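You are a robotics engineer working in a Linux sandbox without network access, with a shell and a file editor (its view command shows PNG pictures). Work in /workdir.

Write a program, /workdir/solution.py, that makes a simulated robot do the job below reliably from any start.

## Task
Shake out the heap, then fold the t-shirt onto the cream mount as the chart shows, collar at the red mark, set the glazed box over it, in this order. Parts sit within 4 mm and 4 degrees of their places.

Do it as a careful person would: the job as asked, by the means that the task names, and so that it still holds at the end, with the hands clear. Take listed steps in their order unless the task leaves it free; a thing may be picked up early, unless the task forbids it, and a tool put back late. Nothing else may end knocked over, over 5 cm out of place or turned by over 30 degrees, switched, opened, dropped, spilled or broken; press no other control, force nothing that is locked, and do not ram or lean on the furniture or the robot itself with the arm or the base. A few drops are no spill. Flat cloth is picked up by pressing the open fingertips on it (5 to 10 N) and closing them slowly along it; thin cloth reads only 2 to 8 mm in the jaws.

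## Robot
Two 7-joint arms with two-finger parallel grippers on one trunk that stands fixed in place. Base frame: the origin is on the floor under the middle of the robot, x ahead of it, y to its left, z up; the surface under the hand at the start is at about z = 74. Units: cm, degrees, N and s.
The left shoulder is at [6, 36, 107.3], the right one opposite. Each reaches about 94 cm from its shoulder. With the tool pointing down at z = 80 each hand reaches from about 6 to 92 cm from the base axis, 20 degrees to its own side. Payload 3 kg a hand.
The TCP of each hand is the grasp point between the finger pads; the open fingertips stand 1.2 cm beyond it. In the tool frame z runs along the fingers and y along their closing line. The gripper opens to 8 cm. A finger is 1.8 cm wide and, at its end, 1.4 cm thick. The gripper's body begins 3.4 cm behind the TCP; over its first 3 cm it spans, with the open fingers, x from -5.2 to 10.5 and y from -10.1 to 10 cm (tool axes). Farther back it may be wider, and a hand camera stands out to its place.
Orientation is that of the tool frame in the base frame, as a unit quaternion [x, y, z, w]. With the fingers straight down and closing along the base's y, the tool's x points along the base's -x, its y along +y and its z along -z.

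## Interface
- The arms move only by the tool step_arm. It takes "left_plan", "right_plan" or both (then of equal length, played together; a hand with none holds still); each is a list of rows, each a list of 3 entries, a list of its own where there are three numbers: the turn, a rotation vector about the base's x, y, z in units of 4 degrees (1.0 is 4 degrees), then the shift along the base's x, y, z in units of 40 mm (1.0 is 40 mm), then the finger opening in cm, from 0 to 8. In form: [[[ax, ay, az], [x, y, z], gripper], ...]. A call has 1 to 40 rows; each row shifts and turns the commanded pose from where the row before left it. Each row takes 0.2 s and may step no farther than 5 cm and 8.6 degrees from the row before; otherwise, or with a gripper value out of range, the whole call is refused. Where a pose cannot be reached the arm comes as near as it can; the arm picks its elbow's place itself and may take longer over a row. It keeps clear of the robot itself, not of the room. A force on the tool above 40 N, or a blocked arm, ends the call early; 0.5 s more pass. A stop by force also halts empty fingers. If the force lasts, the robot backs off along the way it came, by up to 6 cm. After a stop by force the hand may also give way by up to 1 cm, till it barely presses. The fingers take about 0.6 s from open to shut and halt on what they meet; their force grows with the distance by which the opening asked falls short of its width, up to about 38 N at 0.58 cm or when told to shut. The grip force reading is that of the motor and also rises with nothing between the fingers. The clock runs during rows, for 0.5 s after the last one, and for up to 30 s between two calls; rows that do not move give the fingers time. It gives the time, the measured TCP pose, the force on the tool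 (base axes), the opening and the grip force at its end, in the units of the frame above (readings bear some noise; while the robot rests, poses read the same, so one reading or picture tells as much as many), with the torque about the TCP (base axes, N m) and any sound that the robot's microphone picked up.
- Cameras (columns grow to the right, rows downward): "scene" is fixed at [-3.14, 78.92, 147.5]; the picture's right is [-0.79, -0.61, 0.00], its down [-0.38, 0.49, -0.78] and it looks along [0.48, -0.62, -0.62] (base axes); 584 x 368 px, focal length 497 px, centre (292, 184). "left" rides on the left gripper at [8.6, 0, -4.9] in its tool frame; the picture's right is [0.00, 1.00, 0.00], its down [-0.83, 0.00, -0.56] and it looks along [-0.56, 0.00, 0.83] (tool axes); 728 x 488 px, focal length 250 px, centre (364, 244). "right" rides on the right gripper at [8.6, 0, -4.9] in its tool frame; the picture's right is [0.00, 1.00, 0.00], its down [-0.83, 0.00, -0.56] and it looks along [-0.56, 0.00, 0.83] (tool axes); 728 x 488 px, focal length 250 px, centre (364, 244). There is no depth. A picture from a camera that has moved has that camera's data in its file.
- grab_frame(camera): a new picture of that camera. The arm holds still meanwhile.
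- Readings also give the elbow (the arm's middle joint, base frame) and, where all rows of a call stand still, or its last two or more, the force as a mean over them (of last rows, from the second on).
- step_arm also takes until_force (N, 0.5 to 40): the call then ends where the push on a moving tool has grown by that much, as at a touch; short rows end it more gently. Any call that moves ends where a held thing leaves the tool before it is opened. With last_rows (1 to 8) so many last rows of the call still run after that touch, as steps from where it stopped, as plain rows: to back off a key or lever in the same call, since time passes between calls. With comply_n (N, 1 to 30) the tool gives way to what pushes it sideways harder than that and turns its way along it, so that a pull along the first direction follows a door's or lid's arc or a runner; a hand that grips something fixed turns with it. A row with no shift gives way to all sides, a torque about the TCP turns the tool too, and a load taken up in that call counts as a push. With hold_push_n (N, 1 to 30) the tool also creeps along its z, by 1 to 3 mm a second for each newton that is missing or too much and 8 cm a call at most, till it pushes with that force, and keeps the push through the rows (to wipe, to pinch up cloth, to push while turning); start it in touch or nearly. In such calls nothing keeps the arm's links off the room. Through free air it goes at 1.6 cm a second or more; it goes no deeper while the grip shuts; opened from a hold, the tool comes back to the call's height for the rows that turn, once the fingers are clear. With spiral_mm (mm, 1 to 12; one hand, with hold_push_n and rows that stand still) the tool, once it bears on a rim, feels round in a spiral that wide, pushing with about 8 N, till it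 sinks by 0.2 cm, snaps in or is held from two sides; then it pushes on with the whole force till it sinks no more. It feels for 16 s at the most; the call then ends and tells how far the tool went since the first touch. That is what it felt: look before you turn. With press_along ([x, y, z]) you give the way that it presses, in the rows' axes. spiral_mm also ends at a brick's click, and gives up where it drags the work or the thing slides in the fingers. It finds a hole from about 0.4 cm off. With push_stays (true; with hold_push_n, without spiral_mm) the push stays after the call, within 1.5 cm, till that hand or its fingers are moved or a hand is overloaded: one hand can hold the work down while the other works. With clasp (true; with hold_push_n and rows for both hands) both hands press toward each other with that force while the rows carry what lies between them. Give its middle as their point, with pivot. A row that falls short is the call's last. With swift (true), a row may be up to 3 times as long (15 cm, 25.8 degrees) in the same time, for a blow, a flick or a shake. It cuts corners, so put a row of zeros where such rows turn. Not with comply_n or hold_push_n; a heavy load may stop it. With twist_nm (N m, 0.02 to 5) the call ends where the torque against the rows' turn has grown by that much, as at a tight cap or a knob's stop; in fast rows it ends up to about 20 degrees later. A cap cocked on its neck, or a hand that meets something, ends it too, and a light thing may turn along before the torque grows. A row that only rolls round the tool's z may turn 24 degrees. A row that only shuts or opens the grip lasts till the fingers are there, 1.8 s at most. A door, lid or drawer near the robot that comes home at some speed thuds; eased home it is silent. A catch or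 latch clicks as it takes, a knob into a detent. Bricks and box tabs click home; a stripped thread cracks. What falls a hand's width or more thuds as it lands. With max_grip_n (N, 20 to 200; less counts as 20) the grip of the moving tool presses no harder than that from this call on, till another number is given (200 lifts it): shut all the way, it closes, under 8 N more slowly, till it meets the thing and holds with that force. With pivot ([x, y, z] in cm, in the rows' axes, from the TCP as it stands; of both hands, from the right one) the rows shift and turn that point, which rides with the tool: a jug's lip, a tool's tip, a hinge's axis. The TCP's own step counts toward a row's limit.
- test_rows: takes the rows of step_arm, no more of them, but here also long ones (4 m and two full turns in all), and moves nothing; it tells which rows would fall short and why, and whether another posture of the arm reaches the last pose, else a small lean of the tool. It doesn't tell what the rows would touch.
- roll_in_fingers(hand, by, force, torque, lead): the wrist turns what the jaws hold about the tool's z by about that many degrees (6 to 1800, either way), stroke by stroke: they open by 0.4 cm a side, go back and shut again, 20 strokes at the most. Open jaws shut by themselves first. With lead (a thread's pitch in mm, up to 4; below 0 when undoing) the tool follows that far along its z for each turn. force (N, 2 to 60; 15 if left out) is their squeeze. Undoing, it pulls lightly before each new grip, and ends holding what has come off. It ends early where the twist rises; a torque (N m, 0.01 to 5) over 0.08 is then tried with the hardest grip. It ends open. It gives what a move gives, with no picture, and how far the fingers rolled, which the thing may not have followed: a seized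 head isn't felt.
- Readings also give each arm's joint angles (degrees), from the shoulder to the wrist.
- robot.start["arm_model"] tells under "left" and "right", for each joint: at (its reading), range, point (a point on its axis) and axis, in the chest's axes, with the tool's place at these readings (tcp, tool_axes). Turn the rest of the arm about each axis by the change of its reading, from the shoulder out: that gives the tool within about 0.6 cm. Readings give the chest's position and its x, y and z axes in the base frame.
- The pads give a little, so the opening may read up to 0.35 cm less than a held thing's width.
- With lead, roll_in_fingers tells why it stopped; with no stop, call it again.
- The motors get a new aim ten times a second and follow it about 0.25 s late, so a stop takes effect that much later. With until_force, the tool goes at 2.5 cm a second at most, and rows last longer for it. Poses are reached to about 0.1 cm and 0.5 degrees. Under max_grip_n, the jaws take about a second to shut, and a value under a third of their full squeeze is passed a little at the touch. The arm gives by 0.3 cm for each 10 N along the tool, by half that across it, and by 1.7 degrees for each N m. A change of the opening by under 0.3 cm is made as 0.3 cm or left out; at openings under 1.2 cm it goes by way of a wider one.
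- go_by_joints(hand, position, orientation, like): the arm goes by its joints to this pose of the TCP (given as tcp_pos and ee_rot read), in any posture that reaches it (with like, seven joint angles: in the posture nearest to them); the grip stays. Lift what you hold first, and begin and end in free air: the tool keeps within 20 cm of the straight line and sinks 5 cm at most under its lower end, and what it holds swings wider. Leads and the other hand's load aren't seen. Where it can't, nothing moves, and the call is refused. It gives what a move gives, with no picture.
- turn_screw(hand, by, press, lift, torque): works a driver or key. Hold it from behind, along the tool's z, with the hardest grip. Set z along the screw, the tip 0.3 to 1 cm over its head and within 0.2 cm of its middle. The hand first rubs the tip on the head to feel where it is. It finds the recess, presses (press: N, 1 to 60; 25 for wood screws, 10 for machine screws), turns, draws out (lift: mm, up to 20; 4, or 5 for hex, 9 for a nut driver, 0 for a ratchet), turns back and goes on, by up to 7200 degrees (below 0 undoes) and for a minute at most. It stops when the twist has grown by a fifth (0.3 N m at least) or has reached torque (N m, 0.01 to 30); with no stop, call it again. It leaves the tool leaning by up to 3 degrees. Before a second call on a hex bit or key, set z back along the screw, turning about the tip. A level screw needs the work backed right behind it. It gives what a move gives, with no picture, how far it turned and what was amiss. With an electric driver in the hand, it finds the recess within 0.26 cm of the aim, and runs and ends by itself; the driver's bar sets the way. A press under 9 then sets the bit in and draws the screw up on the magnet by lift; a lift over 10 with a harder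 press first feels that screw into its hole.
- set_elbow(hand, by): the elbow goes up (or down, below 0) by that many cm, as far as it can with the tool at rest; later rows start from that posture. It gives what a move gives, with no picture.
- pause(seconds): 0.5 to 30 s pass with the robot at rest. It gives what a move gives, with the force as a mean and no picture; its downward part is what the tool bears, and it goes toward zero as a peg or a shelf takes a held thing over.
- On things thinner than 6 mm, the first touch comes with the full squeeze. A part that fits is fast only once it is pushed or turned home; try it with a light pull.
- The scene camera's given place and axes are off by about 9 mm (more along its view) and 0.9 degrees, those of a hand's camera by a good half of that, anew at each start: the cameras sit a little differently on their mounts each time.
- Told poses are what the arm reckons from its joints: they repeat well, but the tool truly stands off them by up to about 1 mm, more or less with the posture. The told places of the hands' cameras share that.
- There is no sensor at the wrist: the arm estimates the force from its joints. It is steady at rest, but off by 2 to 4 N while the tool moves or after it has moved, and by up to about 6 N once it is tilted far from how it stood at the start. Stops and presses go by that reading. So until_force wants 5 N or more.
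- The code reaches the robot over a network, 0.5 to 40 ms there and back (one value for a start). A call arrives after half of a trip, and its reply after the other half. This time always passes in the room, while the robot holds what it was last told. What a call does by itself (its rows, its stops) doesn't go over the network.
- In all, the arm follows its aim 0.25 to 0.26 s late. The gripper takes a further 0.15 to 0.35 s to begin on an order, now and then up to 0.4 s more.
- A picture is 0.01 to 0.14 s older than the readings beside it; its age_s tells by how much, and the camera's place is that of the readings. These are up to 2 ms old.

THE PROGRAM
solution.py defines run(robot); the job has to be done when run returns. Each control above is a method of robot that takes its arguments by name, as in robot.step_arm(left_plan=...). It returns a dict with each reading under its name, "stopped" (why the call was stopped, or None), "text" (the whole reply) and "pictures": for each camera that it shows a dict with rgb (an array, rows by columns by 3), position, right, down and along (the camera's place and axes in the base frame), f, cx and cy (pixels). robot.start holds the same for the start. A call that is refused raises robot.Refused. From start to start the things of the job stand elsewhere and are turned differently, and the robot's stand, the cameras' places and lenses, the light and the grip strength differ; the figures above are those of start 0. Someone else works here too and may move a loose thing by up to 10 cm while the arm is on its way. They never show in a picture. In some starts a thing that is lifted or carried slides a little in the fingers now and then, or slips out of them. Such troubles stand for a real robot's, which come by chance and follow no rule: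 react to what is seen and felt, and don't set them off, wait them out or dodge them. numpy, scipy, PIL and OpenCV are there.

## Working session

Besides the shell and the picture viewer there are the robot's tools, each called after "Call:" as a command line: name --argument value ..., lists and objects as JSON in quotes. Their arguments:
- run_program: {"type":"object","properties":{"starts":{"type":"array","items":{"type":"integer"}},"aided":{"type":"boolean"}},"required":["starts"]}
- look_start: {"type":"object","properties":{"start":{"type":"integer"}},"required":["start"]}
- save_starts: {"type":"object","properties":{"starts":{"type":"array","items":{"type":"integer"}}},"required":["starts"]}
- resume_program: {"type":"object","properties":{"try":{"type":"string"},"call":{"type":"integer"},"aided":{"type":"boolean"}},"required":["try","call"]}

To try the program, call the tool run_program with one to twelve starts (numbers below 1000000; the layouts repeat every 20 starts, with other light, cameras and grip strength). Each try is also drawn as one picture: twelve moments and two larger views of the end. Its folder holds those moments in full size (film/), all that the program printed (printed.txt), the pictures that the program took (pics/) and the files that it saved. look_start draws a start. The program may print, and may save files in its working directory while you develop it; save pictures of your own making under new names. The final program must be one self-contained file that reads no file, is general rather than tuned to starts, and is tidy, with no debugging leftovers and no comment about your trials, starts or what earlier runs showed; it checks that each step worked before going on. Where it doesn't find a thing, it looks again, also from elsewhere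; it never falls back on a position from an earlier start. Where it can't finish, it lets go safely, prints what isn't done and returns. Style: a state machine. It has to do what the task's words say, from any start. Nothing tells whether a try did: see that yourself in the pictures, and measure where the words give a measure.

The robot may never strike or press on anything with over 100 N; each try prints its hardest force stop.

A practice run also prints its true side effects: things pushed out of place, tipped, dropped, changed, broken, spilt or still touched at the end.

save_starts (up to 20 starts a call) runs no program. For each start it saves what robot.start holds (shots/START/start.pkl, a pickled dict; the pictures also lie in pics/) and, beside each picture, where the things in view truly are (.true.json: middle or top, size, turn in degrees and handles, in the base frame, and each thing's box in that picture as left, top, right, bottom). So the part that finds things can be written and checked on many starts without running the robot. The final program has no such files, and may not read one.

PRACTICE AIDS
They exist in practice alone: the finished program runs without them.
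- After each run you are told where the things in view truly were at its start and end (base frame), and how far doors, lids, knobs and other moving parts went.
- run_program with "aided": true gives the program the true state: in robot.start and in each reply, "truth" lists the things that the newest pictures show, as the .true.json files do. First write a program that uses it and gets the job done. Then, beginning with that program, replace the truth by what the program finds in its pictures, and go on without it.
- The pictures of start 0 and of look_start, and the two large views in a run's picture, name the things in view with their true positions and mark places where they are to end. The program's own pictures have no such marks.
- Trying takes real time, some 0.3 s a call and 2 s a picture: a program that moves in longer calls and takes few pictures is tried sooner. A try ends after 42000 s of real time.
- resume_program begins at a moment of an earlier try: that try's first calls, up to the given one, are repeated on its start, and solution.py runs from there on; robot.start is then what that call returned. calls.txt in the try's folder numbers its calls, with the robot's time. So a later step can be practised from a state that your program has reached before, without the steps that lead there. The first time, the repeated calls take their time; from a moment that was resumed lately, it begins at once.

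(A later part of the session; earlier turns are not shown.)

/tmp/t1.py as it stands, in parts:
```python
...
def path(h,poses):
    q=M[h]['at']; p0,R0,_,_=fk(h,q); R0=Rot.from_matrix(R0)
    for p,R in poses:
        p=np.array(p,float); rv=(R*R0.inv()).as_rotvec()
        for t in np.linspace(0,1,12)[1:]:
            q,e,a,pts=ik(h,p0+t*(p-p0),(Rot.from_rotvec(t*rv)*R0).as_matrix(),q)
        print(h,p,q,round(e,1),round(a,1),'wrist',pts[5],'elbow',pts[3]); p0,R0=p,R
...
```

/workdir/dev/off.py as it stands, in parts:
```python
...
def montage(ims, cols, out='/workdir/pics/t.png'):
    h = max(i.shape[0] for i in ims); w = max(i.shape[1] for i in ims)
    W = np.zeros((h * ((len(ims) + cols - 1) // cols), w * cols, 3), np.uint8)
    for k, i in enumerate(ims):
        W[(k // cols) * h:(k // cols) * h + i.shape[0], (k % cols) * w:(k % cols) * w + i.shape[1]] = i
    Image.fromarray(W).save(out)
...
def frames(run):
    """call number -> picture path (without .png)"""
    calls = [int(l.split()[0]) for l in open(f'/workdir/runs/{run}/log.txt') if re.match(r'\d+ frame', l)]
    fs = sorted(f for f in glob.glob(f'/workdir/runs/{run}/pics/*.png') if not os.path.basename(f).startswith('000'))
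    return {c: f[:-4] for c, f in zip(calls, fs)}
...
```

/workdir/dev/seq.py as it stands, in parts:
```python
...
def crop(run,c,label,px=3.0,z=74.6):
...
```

View /workdir/start0/pics/000_scene.png

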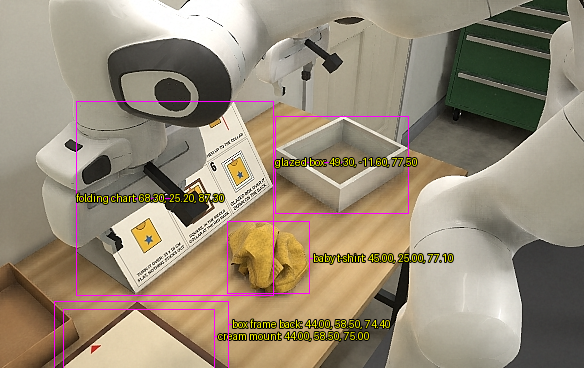

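```bash
cd /workdir; ls runs | tail -30; cat runs/015_start127/printed.txt; cat dev/off.py dev/c.py dev/seq.py; cat start0/pics/000_scene.true.json 2>/dev/null | head -60
```

```text
015_start122
015_start123
015_start124
015_start125
015_start126
015_start127
015_start128
015_start133
015_start136
015_start139
mock_start0
mock_start1
mock_start10
mock_start11
mock_start13
mock_start2
mock_start3
mock_start46
mock_start48
mock_start52
mock_start53
mock_start54
mock_start55
mock_start56
mock_start57
mock_start58
mock_start59
mock_start6
mock_start7
mock_start8
t=68.5 w=553 shake_out #49
t=91.2 w=1240 shake_out #61
t=123.3 w=1841 spread #79
t=153.8 w=2051 shake_out #94
t=181.6 w=2610 spread #112
t=221.7 w=3247 spread #133
t=264.1 w=3766 lay_by_hem #157
t=266.1 w=3774   flat? #159 A897 star0 (23.4 -0.2 y2.2 s0.0x0.0) -0.9 [0.4, 0.9, 0.6] [-16.3, 17.3]
t=267.1 w=3780   sides #161 A912 star0 (23.6 -0.1 y2.0 s0.0x0.0) -1.2 [0.4, 1.0, 0.5]
t=293.8 w=4167 fold_sides #178
t=295.9 w=4171   sides #180 A704 star0 (23.3 -0.7 y2.8 s0.0x0.0) -1.5 [0.3, 0.7, 0.3]
t=331.0 w=4704 fold_sides #198
t=333.2 w=4711   sides #200 A533 star0 (23.0 -1.0 y5.1 s0.0x0.0) -1.5 [0.3, 0.6, 0.4]
t=333.2 w=4711 fold_sides #200
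t=372.7 w=5110 fold_hem #218
t=376.1 w=5122   packet #220 A259 star0 (45.2 0.9 y8.4 s16.3x16.2) 0.6
t=406.3 w=5695 turn_over #234
t=408.4 w=5701   on mount #236 A274 star2 (47.1 58.1 y-8.7 s18.6x14.9) 2.6 [3.0, -0.4]
t=414.9 w=5894 centre_shirt #239
t=416.5 w=5904   on mount #241 A274 star3 (44.2 58.7 y1.6 s17.4x15.8) 3.4 [0.1, 0.3]
t=416.5 w=5904 centre_shirt #241
t=435.0 w=5959 fetch_box #249
t=472.0 w=6212 set_box #264
   seated? [43.97 58.4 ] -0.04 [81.98 81.92 81.98 81.92]
t=475.5 w=6224 check_box #270
"""offline helpers"""
import sys, json, glob, os, time
import numpy as np, cv2
from PIL import Image
def core():
    ns = {'__name__': 'core'}
    import types
    m = types.ModuleType('core'); sys.modules['core'] = m
    exec(compile(''.join(open(f).read() for f in sorted(glob.glob('/workdir/src/*.py'))), 'core', 'exec'), m.__dict__)
    return m
def pic(path):
    if not path.startswith('/'): path = '/workdir/runs/' + path
    d = json.load(open(path.replace('.png', '') + '.json'))
    d = {k: np.array(v) if isinstance(v, list) else v for k, v in d.items()}
    d['rgb'] = np.array(Image.open(path.replace('.png', '') + '.png').convert('RGB'))
    return d
def truth(s):
    T = {}
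    for c in ('scene', 'left', 'right'):
        for t in json.load(open(f'/workdir/shots/{s % 20}/pics/000_{c}.true.json'))['things']: T[t['name']] = t
    T.setdefault('cream mount', {'name': 'cream mount', 'centre': [round(T['baby t-shirt']['centre'][0] / 5) * 5 - 1, round(T['baby t-shirt']['centre'][1] / 5) * 5 + 33.5, 75.0], 'yaw': -90.0})
    return T
def montage(ims, cols, out='/workdir/pics/t.png'):
    h = max(i.shape[0] for i in ims); w = max(i.shape[1] for i in ims)
    W = np.zeros((h * ((len(ims) + cols - 1) // cols), w * cols, 3), np.uint8)
    for k, i in enumerate(ims):
        W[(k // cols) * h:(k // cols) * h + i.shape[0], (k % cols) * w:(k % cols) * w + i.shape[1]] = i
    Image.fromarray(W).save(out)
import re
def frames(run):
    """call number -> picture path (without .png)"""
    calls = [int(l.split()[0]) for l in open(f'/workdir/runs/{run}/log.txt') if re.match(r'\d+ frame', l)]
    fs = sorted(f for f in glob.glob(f'/workdir/runs/{run}/pics/*.png') if not os.path.basename(f).startswith('000'))
    return {c: f[:-4] for c, f in zip(calls, fs)}
def logtruth(run, call):
    for l in open(f'/workdir/runs/{run}/log.txt'):
        if l.startswith(f'{call} frame'):
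            return eval(l.split(' ', 3)[3])
def shirt(run, call):
    return next((t for t in logtruth(run, call) or [] if 'own_corners' in t), None)
def states(run):
    """[(state, first call, last call, trouble)]"""
    out, n = [], 0
    for l in open(f'/workdir/runs/{run}/log.txt'):
        m = re.match(r'(\d+) ', l)
        if m:
            n = int(m.group(1))
            if out: out[-1][2] = n
        elif l.startswith('STATE'): out.append([l.split()[1], n + 1, n, ''])
        elif l.startswith('TROUBLE'): out[-1][3] = l[8:40]
    return out
"""c.py cols scale run:call,call ... -> pics/t.png (pictures by call number)"""
import sys; sys.path.insert(0,'/workdir/dev')
from off import *
from PIL import ImageDraw
cols, sc = int(sys.argv[1]), float(sys.argv[2]); ims=[]
for a in sys.argv[3:]:
    r, ps = a.split(':'); r=os.path.basename(sorted(glob.glob(f'/workdir/runs/*{r}'))[-1]); F=frames(r); cs=[]
    for p in ps.split(','):
        lo,_,hi=p.partition('-'); cs+=[c for c in F if int(lo)<=c<=int(hi or lo)]
    for c in cs:
        im=Image.open(F[c]+'.png').convert('RGB')
        if 'scene' not in F[c]: im=im.rotate(180)
        w,h=int(728*sc),int(488*sc); k=min(w/im.width,h/im.height); im=im.resize((int(im.width*k),int(im.height*k)),Image.LANCZOS)
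        ImageDraw.Draw(im).text((3,3),f'{r[-3:]} #{c} {F[c].split("_")[-1]}',fill=(255,0,255)); ims.append(np.array(im))
montage(ims,cols)
"""seq.py RUN... : top-down crops of every overhead look, one row per run, with true corners"""
import sys; sys.path.insert(0,'/workdir/dev')
from off import *
C=core()
def crop(run,c,label,px=3.0,z=74.6):
    F=frames(run); v=C.View(pic(F[c]),np.zeros(6)); s=int(run.split('start')[1]); m=truth(s)['cream mount']['centre']; t=shirt(run,c)
    cy=t['centre'][1] if t else 0
    x1,y1=m[0]+19,cy+25
    g=np.moveaxis(np.indices((int(46*px),int(50*px))),0,-1)/px; P=np.array([x1,y1])-g
    col,ins=v.sample(C.at(P,z)); im=np.ascontiguousarray((col*ins[...,None]).clip(0,255).astype(np.uint8))
    if t:
        for p,k in zip(t['own_corners']+[t['neck']],[(255,0,0),(255,0,0),(0,0,255),(0,0,255),(0,255,0)]):
            cv2.circle(im,(int((y1-p[1])*px),int((x1-p[0])*px)),2,k,-1)
    cv2.putText(im,label,(2,10),0,0.36,(255,255,255)); return im
if __name__=='__main__':
    px=float(os.environ.get('PX',3)); cols=int(os.environ.get('COLS',10)); ims=[]
    for r in sys.argv[1:]:
        r=os.path.basename(sorted(glob.glob(f'/workdir/runs/*{r}'))[-1]); S=states(r); F=frames(r); prev=r[-3:]; row=[]
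        for st in S:
            cs=[c for c in F if st[1]<=c<=st[2]]
            if st[0]=='sort_out' and cs: row.append(crop(r,cs[-1],f'{prev} #{cs[-1]}',px))
            elif st[0]=='flip_hem' and cs: row.append(crop(r,cs[-1],f'flip #{cs[-1]}',px))
            if st[0] not in ('sort_out','survey','park_box'): prev=st[0][:7]+('!' if st[3] else '')
        ims+=row+[np.zeros_like(row[0])]*(-len(row)%cols)
    montage(ims,cols)
```

```bash
cd /workdir; python3 dev/c.py 3 0.62 015_start127:159,180,200,220,236,241; ls pics | head -50; sed -n '/STATE fold_hem/,/STATE fetch_box/p' runs/015_start127/log.txt | cut -c1-420
```

```text
a.png
all_left.png
all_right.png
all_scene.png
b.png
t.png
STATE fold_hem
201 t=335.3 w=4716 n=7 ['swift'] l [54.0, 41.99, 111.01] F[-0.2, 1.1, -2.5] M[-0.26, -0.05, -0.03] g8.00/0 J[-99, 54, 113, 123, -48, 87, 30] E24 | r [53.94, -42.02, 111.05] F[0.5, -1.7, -2.8] M[0.03, 0.05, 0.01] g8.00/0 J[-100, 51, 112, 123, -46, 85, 28] E23 
202 t=339.6 w=4729 n=0 ['hand', 'position', 'orientation', 'like'] l [54.05, 42.01, 111.01] F[0.1, 1.2, -1.1] M[0.0, -0.07, -0.15] g8.00/0 J[-8, -12, 1, 127, 0, 66, -8] E-0 
203 t=343.5 w=4738 n=0 ['hand', 'position', 'orientation', 'like'] r [53.97, -41.98, 111.03] F[-0.9, -2.9, -1.8] M[0.28, -0.07, -0.24] g8.00/0 J[-8, -13, 0, 127, 0, 66, -7] E-0 
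204 t=345.2 w=4742 n=5 ['swift'] l [50.48, 16.05, 88.02] F[0.3, 2.1, -0.3] M[-0.19, 0.01, -0.27] g8.00/0 J[6, 9, 17, 140, -6, 31, 29] E2 | r [50.55, -15.95, 87.99] F[0.7, -2.4, -0.1] M[0.05, 0.04, -0.11] g8.00/0 J[7, 9, 17, 140, -5, 31, 28] E2 
205 t=347.6 w=4747 n=0 ['hand', 'position', 'orientation', 'like'] l [50.46, 16.04, 88.03] F[-3.5, 1.5, -3.0] M[-0.07, -0.36, -0.18] g8.00/0 J[-50, 31, 72, 137, -46, 43, 56] E16 
206 t=349.9 w=4753 n=0 ['hand', 'position', 'orientation', 'like'] r [50.51, -16.0, 88.06] F[1.0, -2.4, -0.2] M[0.19, 0.2, -0.26] g8.00/0 J[-50, 31, 72, 137, -46, 43, 56] E16 
207 test every row is in reach
208 t=355.9 w=4769 n=17 [] l [23.05, 4.72, 82.14] F[-2.3, 3.8, -1.0] M[-0.29, -0.15, -0.04] g3.99/0 J[-34, 35, 75, 159, -86, 30, 35] E20 | r [22.99, -7.83, 82.03] F[0.6, -4.0, -3.1] M[0.45, -0.16, -0.16] g4.01/0 J[38, 2, 30, 169, 44, 0, -71] E-1 
209 frame left [{'centre': [39.4, 0.3, 74.7], 'corners': [[21.6, 6.4, 74.5], [22.4, -9.7, 75.0], [54.8, -5.3, 74.4], [54.0, 9.1, 74.5]], 'top_z': 77.5, 'own_corners': [[22.2, -6.2, 75.0], [22.4, 2.0, 75.9], [47.9, 3.4, 76.8], [43.8, -2.8, 76.4]], 'lies_open': 0.55, 'neck': [55.0, 1.5, 74.2]}, {'centre': [71.7, -19.5, 77.5], 'yaw': 180.0, 'tilt': 0}]
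210 frame right [{'centre': [39.4, 0.3, 74.7], 'corners': [[21.6, 6.4, 74.5], [22.4, -9.7, 75.0], [54.8, -5.3, 74.4], [54.0, 9.1, 74.5]], 'top_z': 77.5, 'own_corners': [[22.2, -6.2, 75.0], [22.4, 2.0, 75.9], [47.9, 3.4, 76.8], [43.8, -2.8, 76.4]], 'lies_open': 0.55, 'neck': [55.0, 1.5, 74.2]}, {'centre': [71.7, -19.5, 77.5], 'yaw': 180.0, 'tilt': 0}]
211 t=357.3 w=4791 n=3 [] l [23.0, 4.73, 76.17] F[-1.6, 2.3, -1.8] M[-0.23, -0.17, 0.16] g3.99/0 J[-20, 44, 58, 154, -103, 31, 46] E24 | r [23.04, -7.78, 76.19] F[0.0, -1.4, -1.5] M[0.14, -0.21, -0.06] g4.01/0 J[26, 24, 41, 163, 55, -16, -86] E5 
212 t=366.2 w=4976 n=10 ['hold_push_n'] l [22.99, 4.58, 75.62] F[-1.7, 0.0, 7.1] M[-0.04, -0.26, -0.08] g0.67/5 J[-19, 45, 57, 153, -104, 32, 45] E24 | r [23.09, -7.67, 75.62] F[1.3, -5.0, 5.7] M[0.39, 0.11, -0.23] g0.38/35 J[26, 26, 41, 162, 53, -18, -86] E6 
213 frame left [{'centre': [38.0, 0.2, 74.7], 'corners': [[21.3, 5.4, 74.2], [21.9, -9.3, 74.8], [53.6, -5.0, 74.4], [52.1, 9.5, 74.5]], 'top_z': 77.5, 'own_corners': [[23.0, -5.9, 76.5], [22.1, 2.9, 77.1], [46.2, 3.6, 76.8], [42.4, -3.0, 76.4]], 'lies_open': 0.53, 'neck': [53.5, 1.9, 74.2]}, {'centre': [71.7, -19.5, 77.5], 'yaw': 180.0, 'tilt': 0}]
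214 frame right [{'centre': [38.0, 0.2, 74.7], 'corners': [[21.3, 5.4, 74.2], [21.9, -9.3, 74.8], [53.6, -5.0, 74.4], [52.1, 9.5, 74.5]], 'top_z': 77.5, 'own_corners': [[23.0, -5.9, 76.5], [22.1, 2.9, 77.1], [46.2, 3.6, 76.8], [42.4, -3.0, 76.4]], 'lies_open': 0.53, 'neck': [53.5, 1.9, 74.2]}, {'centre': [71.7, -19.5, 77.5], 'yaw': 180.0, 'tilt': 0}]
215 t=370.1 w=5058 n=16 [] l [48.75, 6.84, 77.04] F[-0.6, 1.7, 0.3] M[-0.18, -0.1, -0.1] g0.36/35 J[-25, 47, 51, 131, -106, 32, 24] E20 | r [50.78, -5.25, 77.01] F[-0.4, -2.5, 0.2] M[0.07, -0.14, -0.05] g0.38/35 J[40, 33, -3, 138, 11, -12, -70] E-2 
216 frame left [{'centre': [45.1, 0.8, 75.3], 'corners': [[37.3, 7.6, 75.8], [39.8, -7.5, 76.8], [53.6, -5.0, 74.1], [52.0, 9.5, 74.7]], 'top_z': 77.9, 'own_corners': [[50.4, -3.5, 77.9], [47.5, 5.3, 77.7], [46.9, 3.6, 75.2], [43.2, -3.2, 76.3]], 'lies_open': 0.27, 'neck': [53.5, 1.9, 74.2]}, {'centre': [71.7, -19.5, 77.5], 'yaw': 180.0, 'tilt': 0}]
217 frame right [{'centre': [45.1, 0.8, 75.3], 'corners': [[37.3, 7.6, 75.8], [39.8, -7.5, 76.8], [53.6, -5.0, 74.1], [52.0, 9.5, 74.7]], 'top_z': 77.9, 'own_corners': [[50.4, -3.5, 77.9], [47.5, 5.3, 77.7], [46.9, 3.6, 75.2], [43.2, -3.2, 76.3]], 'lies_open': 0.27, 'neck': [53.5, 1.9, 74.2]}, {'centre': [71.7, -19.5, 77.5], 'yaw': 180.0, 'tilt': 0}]
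218 t=372.7 w=5110 n=7 [] l [48.77, 15.88, 87.98] F[0.0, 0.7, -1.6] M[-0.04, -0.23, -0.04] g2.56/0 J[-54, 22, 69, 146, -81, 18, 0] E13 | r [50.71, -14.22, 87.98] F[1.5, -1.0, 0.0] M[-0.13, 0.02, 0.04] g2.58/0 J[24, 9, 3, 151, 9, -1, -78] E-0 
STATE turn_over
219 t=376.1 w=5120 n=8 ['swift'] l [45.41, 44.05, 104.08] F[-1.7, -0.4, -2.0] M[0.11, -0.13, -0.09] g8.00/0 J[-128, 45, 122, 145, -40, 69, 20] E20 | r [44.65, -0.09, 104.17] F[-0.8, -3.5, -1.5] M[0.44, 0.02, -0.07] g8.00/0 J[68, 10, -32, 110, 18, 81, 30] E-2 
220 frame right [{'centre': [44.5, 0.8, 75.3], 'corners': [[36.1, 7.1, 75.3], [39.2, -7.6, 76.9], [54.6, -5.4, 75.2], [51.7, 9.4, 76.6]], 'top_z': 78.1, 'own_corners': [[54.5, -3.0, 74.2], [52.9, 6.3, 74.6], [46.0, 3.5, 75.6], [42.5, -3.2, 76.4]], 'lies_open': 0.28, 'neck': [52.7, 1.9, 74.2]}, {'centre': [71.7, -19.5, 77.5], 'yaw': 180.0, 'tilt': 0}, {'centre': [44.0, 58.5, 75.0], 'yaw': -90.0, 'tilt': 0}]
221 t=378.1 w=5126 n=7 ['swift'] l [54.13, 42.06, 110.96] F[-3.1, 0.0, -2.1] M[-0.04, -0.18, -0.1] g8.00/0 J[-112, 34, 116, 125, -31, 74, 17] E16 | r [54.02, -42.01, 110.99] F[0.5, -0.5, -0.4] M[-0.07, -0.11, -0.01] g8.00/0 J[50, -21, -52, 126, -17, 68, 7] E9 
222 t=382.4 w=5135 n=0 ['hand', 'position', 'orientation', 'like'] l [53.97, 42.0, 110.98] F[-1.8, 1.5, -1.3] M[-0.01, -0.16, -0.26] g8.00/0 J[-8, -12, 1, 127, 0, 66, -7] E-0 
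223 test every row is in reach
224 t=385.1 w=5141 n=10 ['swift'] l [37.67, -0.23, 82.93] F[-1.8, 0.6, -2.6] M[0.04, -0.15, -0.18] g5.19/0 J[24, 17, 22, 142, -29, 22, -10] E5 | r [45.57, -44.02, 103.98] F[2.3, -2.9, -0.2] M[0.25, 0.41, -0.01] g5.21/0 J[39, -34, -48, 146, -28, 62, 11] E14 
225 frame left [{'centre': [44.5, 0.8, 75.3], 'corners': [[36.1, 7.1, 75.3], [39.2, -7.6, 76.9], [54.6, -5.4, 75.2], [51.7, 9.4, 76.6]], 'top_z': 78.1, 'own_corners': [[54.5, -3.0, 74.2], [52.9, 6.3, 74.6], [46.0, 3.5, 75.6], [42.5, -3.2, 76.4]], 'lies_open': 0.28, 'neck': [52.7, 1.9, 74.2]}, {'centre': [71.7, -19.5, 77.5], 'yaw': 180.0, 'tilt': 0}]
226 t=386.3 w=5154 n=3 [] l [37.87, -0.21, 76.88] F[-0.9, 0.7, -0.5] M[-0.07, -0.13, -0.01] g5.19/0 J[31, 27, 13, 138, -40, 16, 0] E5 
227 t=394.4 w=5424 n=10 ['hold_push_n'] l [38.1, -0.29, 75.61] F[-0.2, 0.6, 6.8] M[-0.04, -0.25, 0.01] g0.65/4 J[33, 29, 11, 137, -41, 15, 1] E5 
228 frame left [{'centre': [43.4, 0.6, 75.1], 'corners': [[34.9, 6.1, 75.4], [37.5, -6.9, 76.1], [52.9, -5.8, 76.1], [50.2, 9.5, 74.5]], 'top_z': 78.2, 'own_corners': [[52.9, -3.8, 74.2], [51.2, 5.8, 74.6], [44.4, 3.0, 75.9], [41.1, -2.9, 75.9]], 'lies_open': 0.26, 'neck': [51.9, 1.8, 74.2]}, {'centre': [71.7, -19.5, 77.5], 'yaw': 180.0, 'tilt': 0}]
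229 t=400.8 w=5558 n=29 ['swift'] l [55.31, 58.61, 92.4] F[-2.6, 2.2, -3.0] M[-0.33, -0.37, -0.05] g0.38/35 J[-20, 11, -5, 128, 2, 41, 64] E-1 
230 frame scene [{'centre': [54.9, 58.3, 82.4], 'corners': [[48.5, 53.3, 80.9], [54.8, 46.9, 75.8], [62.0, 63.1, 76.1], [53.1, 66.6, 79.5]], 'top_z': 93.2, 'own_corners': [[52.2, 59.1, 75.7], [49.7, 56.2, 75.9], [54.6, 47.3, 75.2], [56.1, 62.4, 75.0]], 'lies_open': 0.2, 'neck': [51.9, 57.6, 76.6]}, {'centre': [71.7, -19.5, 77.5], 'yaw': 180.0, 'tilt': 0}, {'centre': [44.0, 58.5, 75.0], 'yaw': -90.0, 'tilt': 0}]
231 frame left [{'centre': [54.9, 58.3, 82.4], 'corners': [[48.5, 53.3, 80.9], [54.8, 46.9, 75.8], [62.0, 63.1, 76.1], [53.1, 66.6, 79.5]], 'top_z': 93.2, 'own_corners': [[52.2, 59.1, 75.7], [49.7, 56.2, 75.9], [54.6, 47.3, 75.2], [56.1, 62.4, 75.0]], 'lies_open': 0.2, 'neck': [51.9, 57.6, 76.6]}, {'centre': [71.7, -19.5, 77.5], 'yaw': 180.0, 'tilt': 0}, {'centre': [44.0, 58.5, 75.0], 'yaw': -90.0, 'tilt': 0}]
232 t=404.0 w=5641 n=13 [] l [38.98, 58.36, 78.1] F[-0.8, 2.8, -1.5] M[-0.15, -0.17, -0.05] g0.38/35 J[-28, 16, -5, 154, 7, 10, 51] E-1 
233 frame left [{'centre': [46.5, 58.2, 77.5], 'corners': [[39.0, 62.9, 77.4], [38.8, 53.7, 77.0], [54.2, 48.2, 75.6], [54.5, 64.4, 75.9]], 'top_z': 82.3, 'own_corners': [[51.2, 60.0, 75.7], [48.5, 56.1, 75.6], [53.3, 47.6, 75.3], [55.1, 63.0, 76.5]], 'lies_open': 0.27, 'neck': [49.5, 57.9, 75.9]}, {'centre': [71.7, -19.5, 77.5], 'yaw': 180.0, 'tilt': 0}, {'centre': [44.0, 58.5, 75.0], 'yaw': -90.0, 'tilt': 0}]
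234 t=406.3 w=5695 n=7 [] l [36.5, 58.41, 89.15] F[-1.5, -0.1, -2.4] M[0.01, 0.04, -0.16] g2.58/0 J[-26, -8, -11, 160, -4, 29, 56] E1 
STATE centre_shirt
235 t=408.4 w=5700 n=7 ['swift'] l [50.16, 58.43, 97.24] F[-2.8, 1.3, -3.0] M[-0.06, 0.11, -0.03] g8.00/0 J[-15, 10, -9, 119, -8, 72, -20] E-1 
236 frame left [{'centre': [46.7, 58.3, 77.5], 'corners': [[37.0, 57.2, 77.9], [52.0, 46.8, 75.7], [55.1, 63.8, 77.6], [43.6, 65.5, 76.3]], 'top_z': 82.0, 'own_corners': [[51.2, 59.9, 75.7], [48.6, 56.1, 75.6], [53.2, 47.5, 75.2], [55.3, 63.2, 76.3]], 'lies_open': 0.28, 'neck': [49.5, 58.0, 76.0]}, {'centre': [71.7, -19.5, 77.5], 'yaw': 180.0, 'tilt': 0}, {'centre': [44.0, 58.5, 75.0], 'yaw': -90.0, 'tilt': 0}]
237 t=410.0 w=5719 n=4 ['swift'] l [47.09, 58.14, 79.12] F[-0.4, 0.9, -0.5] M[-0.08, 0.04, -0.02] g8.00/0 J[-24, 20, -3, 142, 4, 17, -40] E-1 
238 t=413.9 w=5873 n=17 ['hold_push_n'] l [44.14, 58.47, 77.75] F[1.4, 0.4, 4.1] M[0.02, -0.37, -0.01] g8.00/0 J[-25, 21, -4, 147, 7, 12, -36] E-1 
239 t=414.9 w=5894 n=2 [] l [43.96, 58.4, 81.48] F[0.3, 2.0, -2.8] M[-0.06, 0.17, -0.29] g8.00/0 J[-23, 14, -7, 148, 5, 18, -34] E-1 
STATE centre_shirt
240 t=416.5 w=5903 n=5 ['swift'] l [50.21, 58.49, 97.25] F[-0.4, 1.6, -1.3] M[0.06, 0.16, 0.05] g8.00/0 J[-17, 10, -7, 119, -8, 72, -20] E-0 
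241 frame left [{'centre': [44.1, 58.6, 77.1], 'corners': [[34.9, 56.1, 77.5], [50.8, 47.3, 75.7], [51.9, 66.1, 76.4], [46.0, 69.1, 75.8]], 'top_z': 81.2, 'own_corners': [[48.6, 61.1, 75.7], [46.7, 56.4, 75.6], [51.8, 48.3, 75.3], [51.9, 66.1, 76.4]], 'lies_open': 0.29, 'neck': [47.4, 58.8, 75.9]}, {'centre': [71.7, -19.5, 77.5], 'yaw': 180.0, 'tilt': 0}, {'centre': [44.0, 58.5, 75.0], 'yaw': -90.0, 'tilt': 0}]
STATE fetch_box
```

View /workdir/pics/t.png

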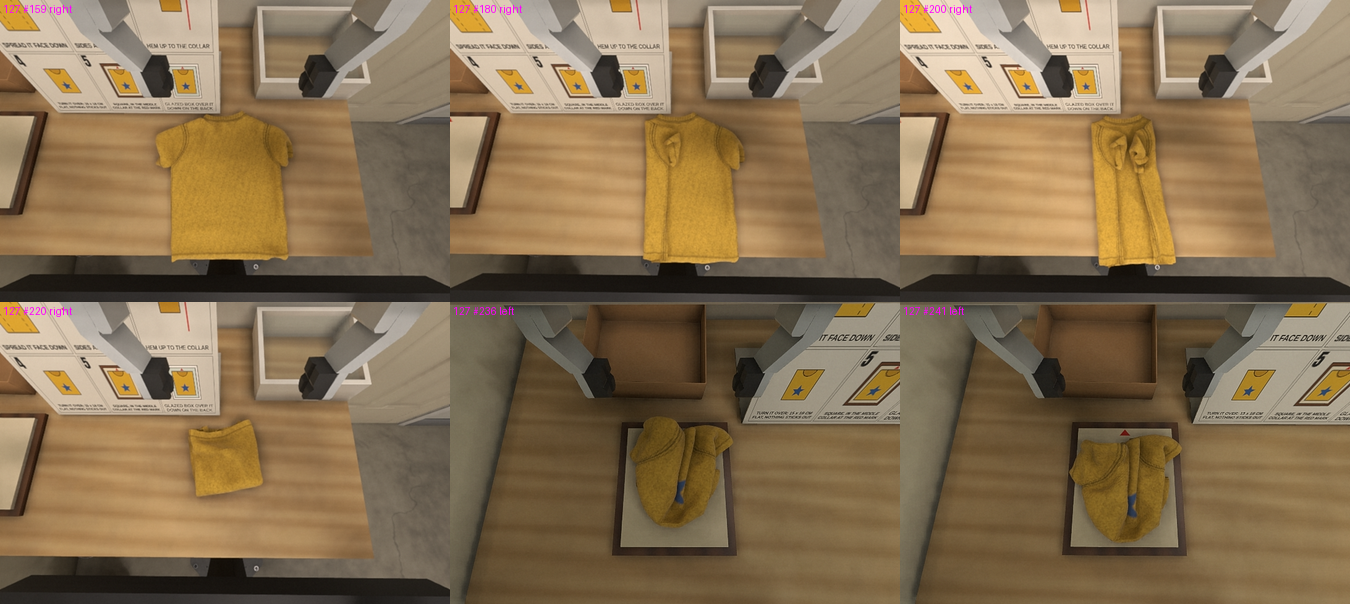

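```bash
cd /workdir; python3 - <<'E'
import sys; sys.path.insert(0,'dev')
from off import *
from PIL import ImageDraw
F=frames('015_start127')
ims=[]
print([c for c in F if 160<=c<=220])
for c,box in ((159,(230,160,500,430)),(180,(230,160,500,430)),(200,(230,160,500,430)),(220,(230,160,500,430))):
    im=Image.open(F[c]+'.png').convert('RGB').rotate(180).crop((240,170,480,330)).resize((720,480),Image.LANCZOS); ims.append(np.array(im))
montage(ims,2,'/workdir/pics/a.png')
E
python3 dev/c.py 4 0.5 015_start127:168-177,188-197
```

```text
[161, 169, 170, 173, 174, 176, 177, 180, 189, 190, 193, 194, 196, 197, 200, 209, 210, 213, 214, 216, 217, 220]
```

View /workdir/pics/a.png

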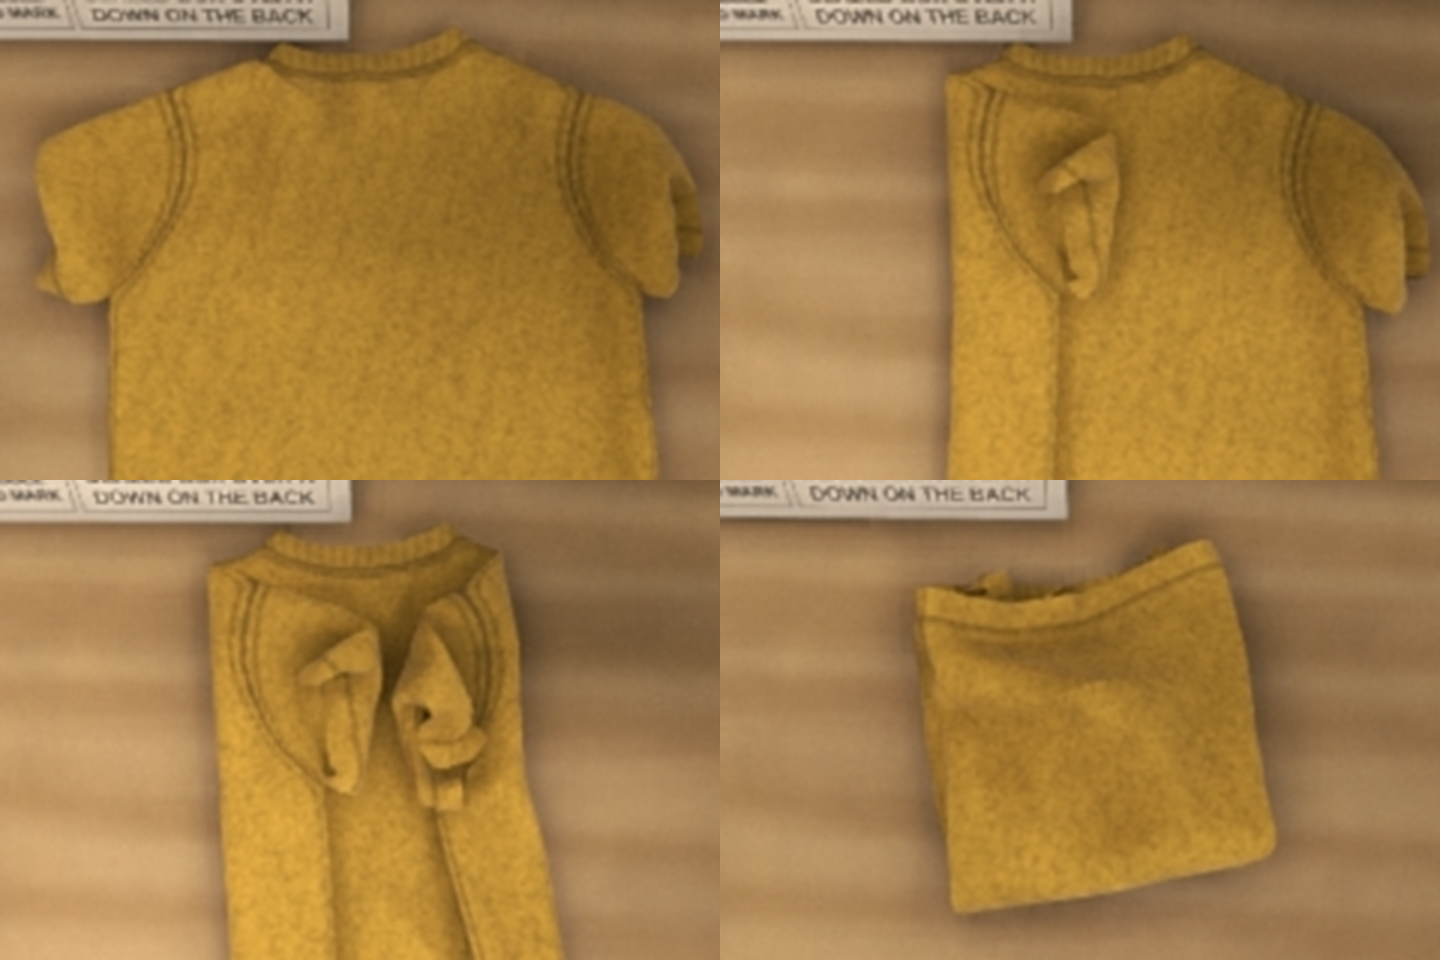

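View /workdir/pics/t.png

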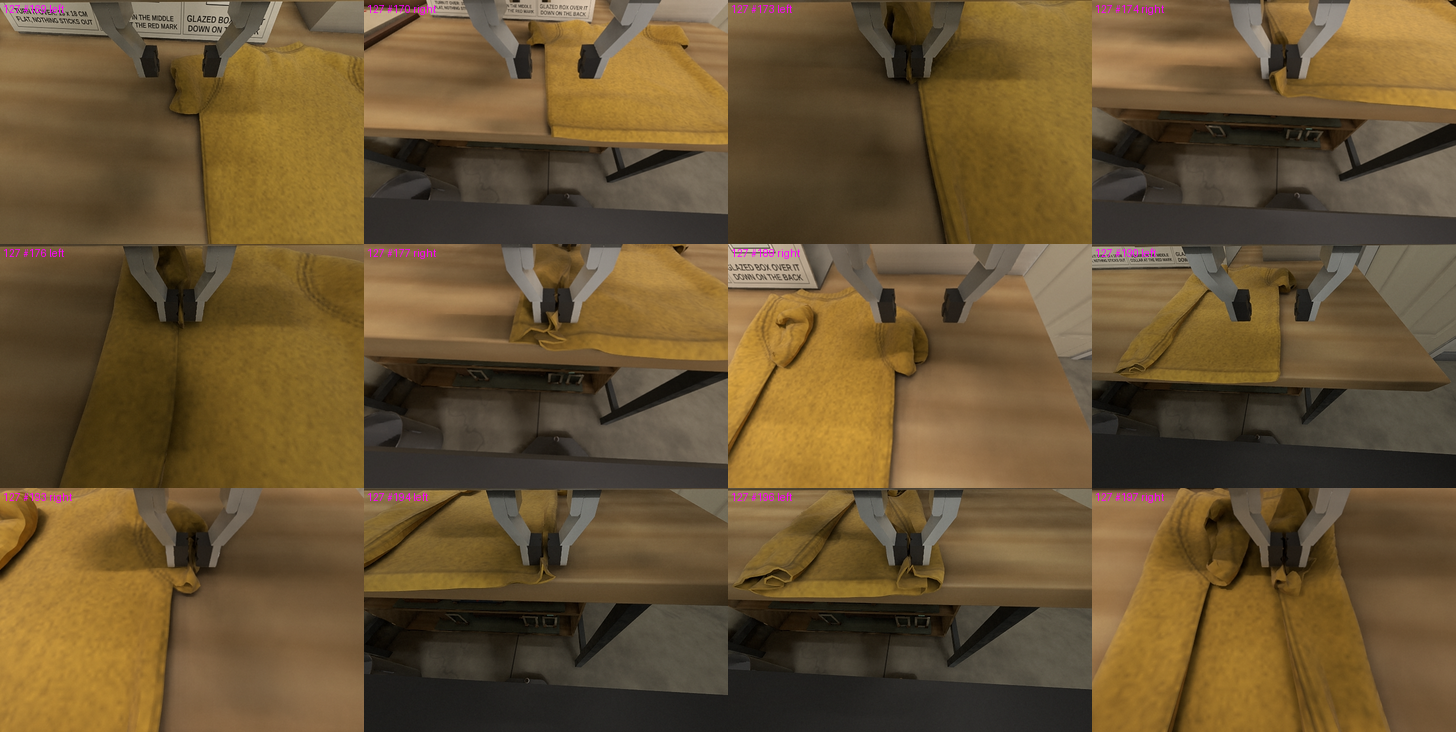

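```bash
cd /workdir; COLS=9 PX=3.2 python3 dev/seq.py 015_start120 015_start121 015_start123 015_start124 015_start125 015_start126 015_start127 015_start128; cp pics/t.png pics/a.png;  python3 -c "
from PIL import Image; print(Image.open('/workdir/pics/a.png').size)"
```

```text
(1440, 2058)
```

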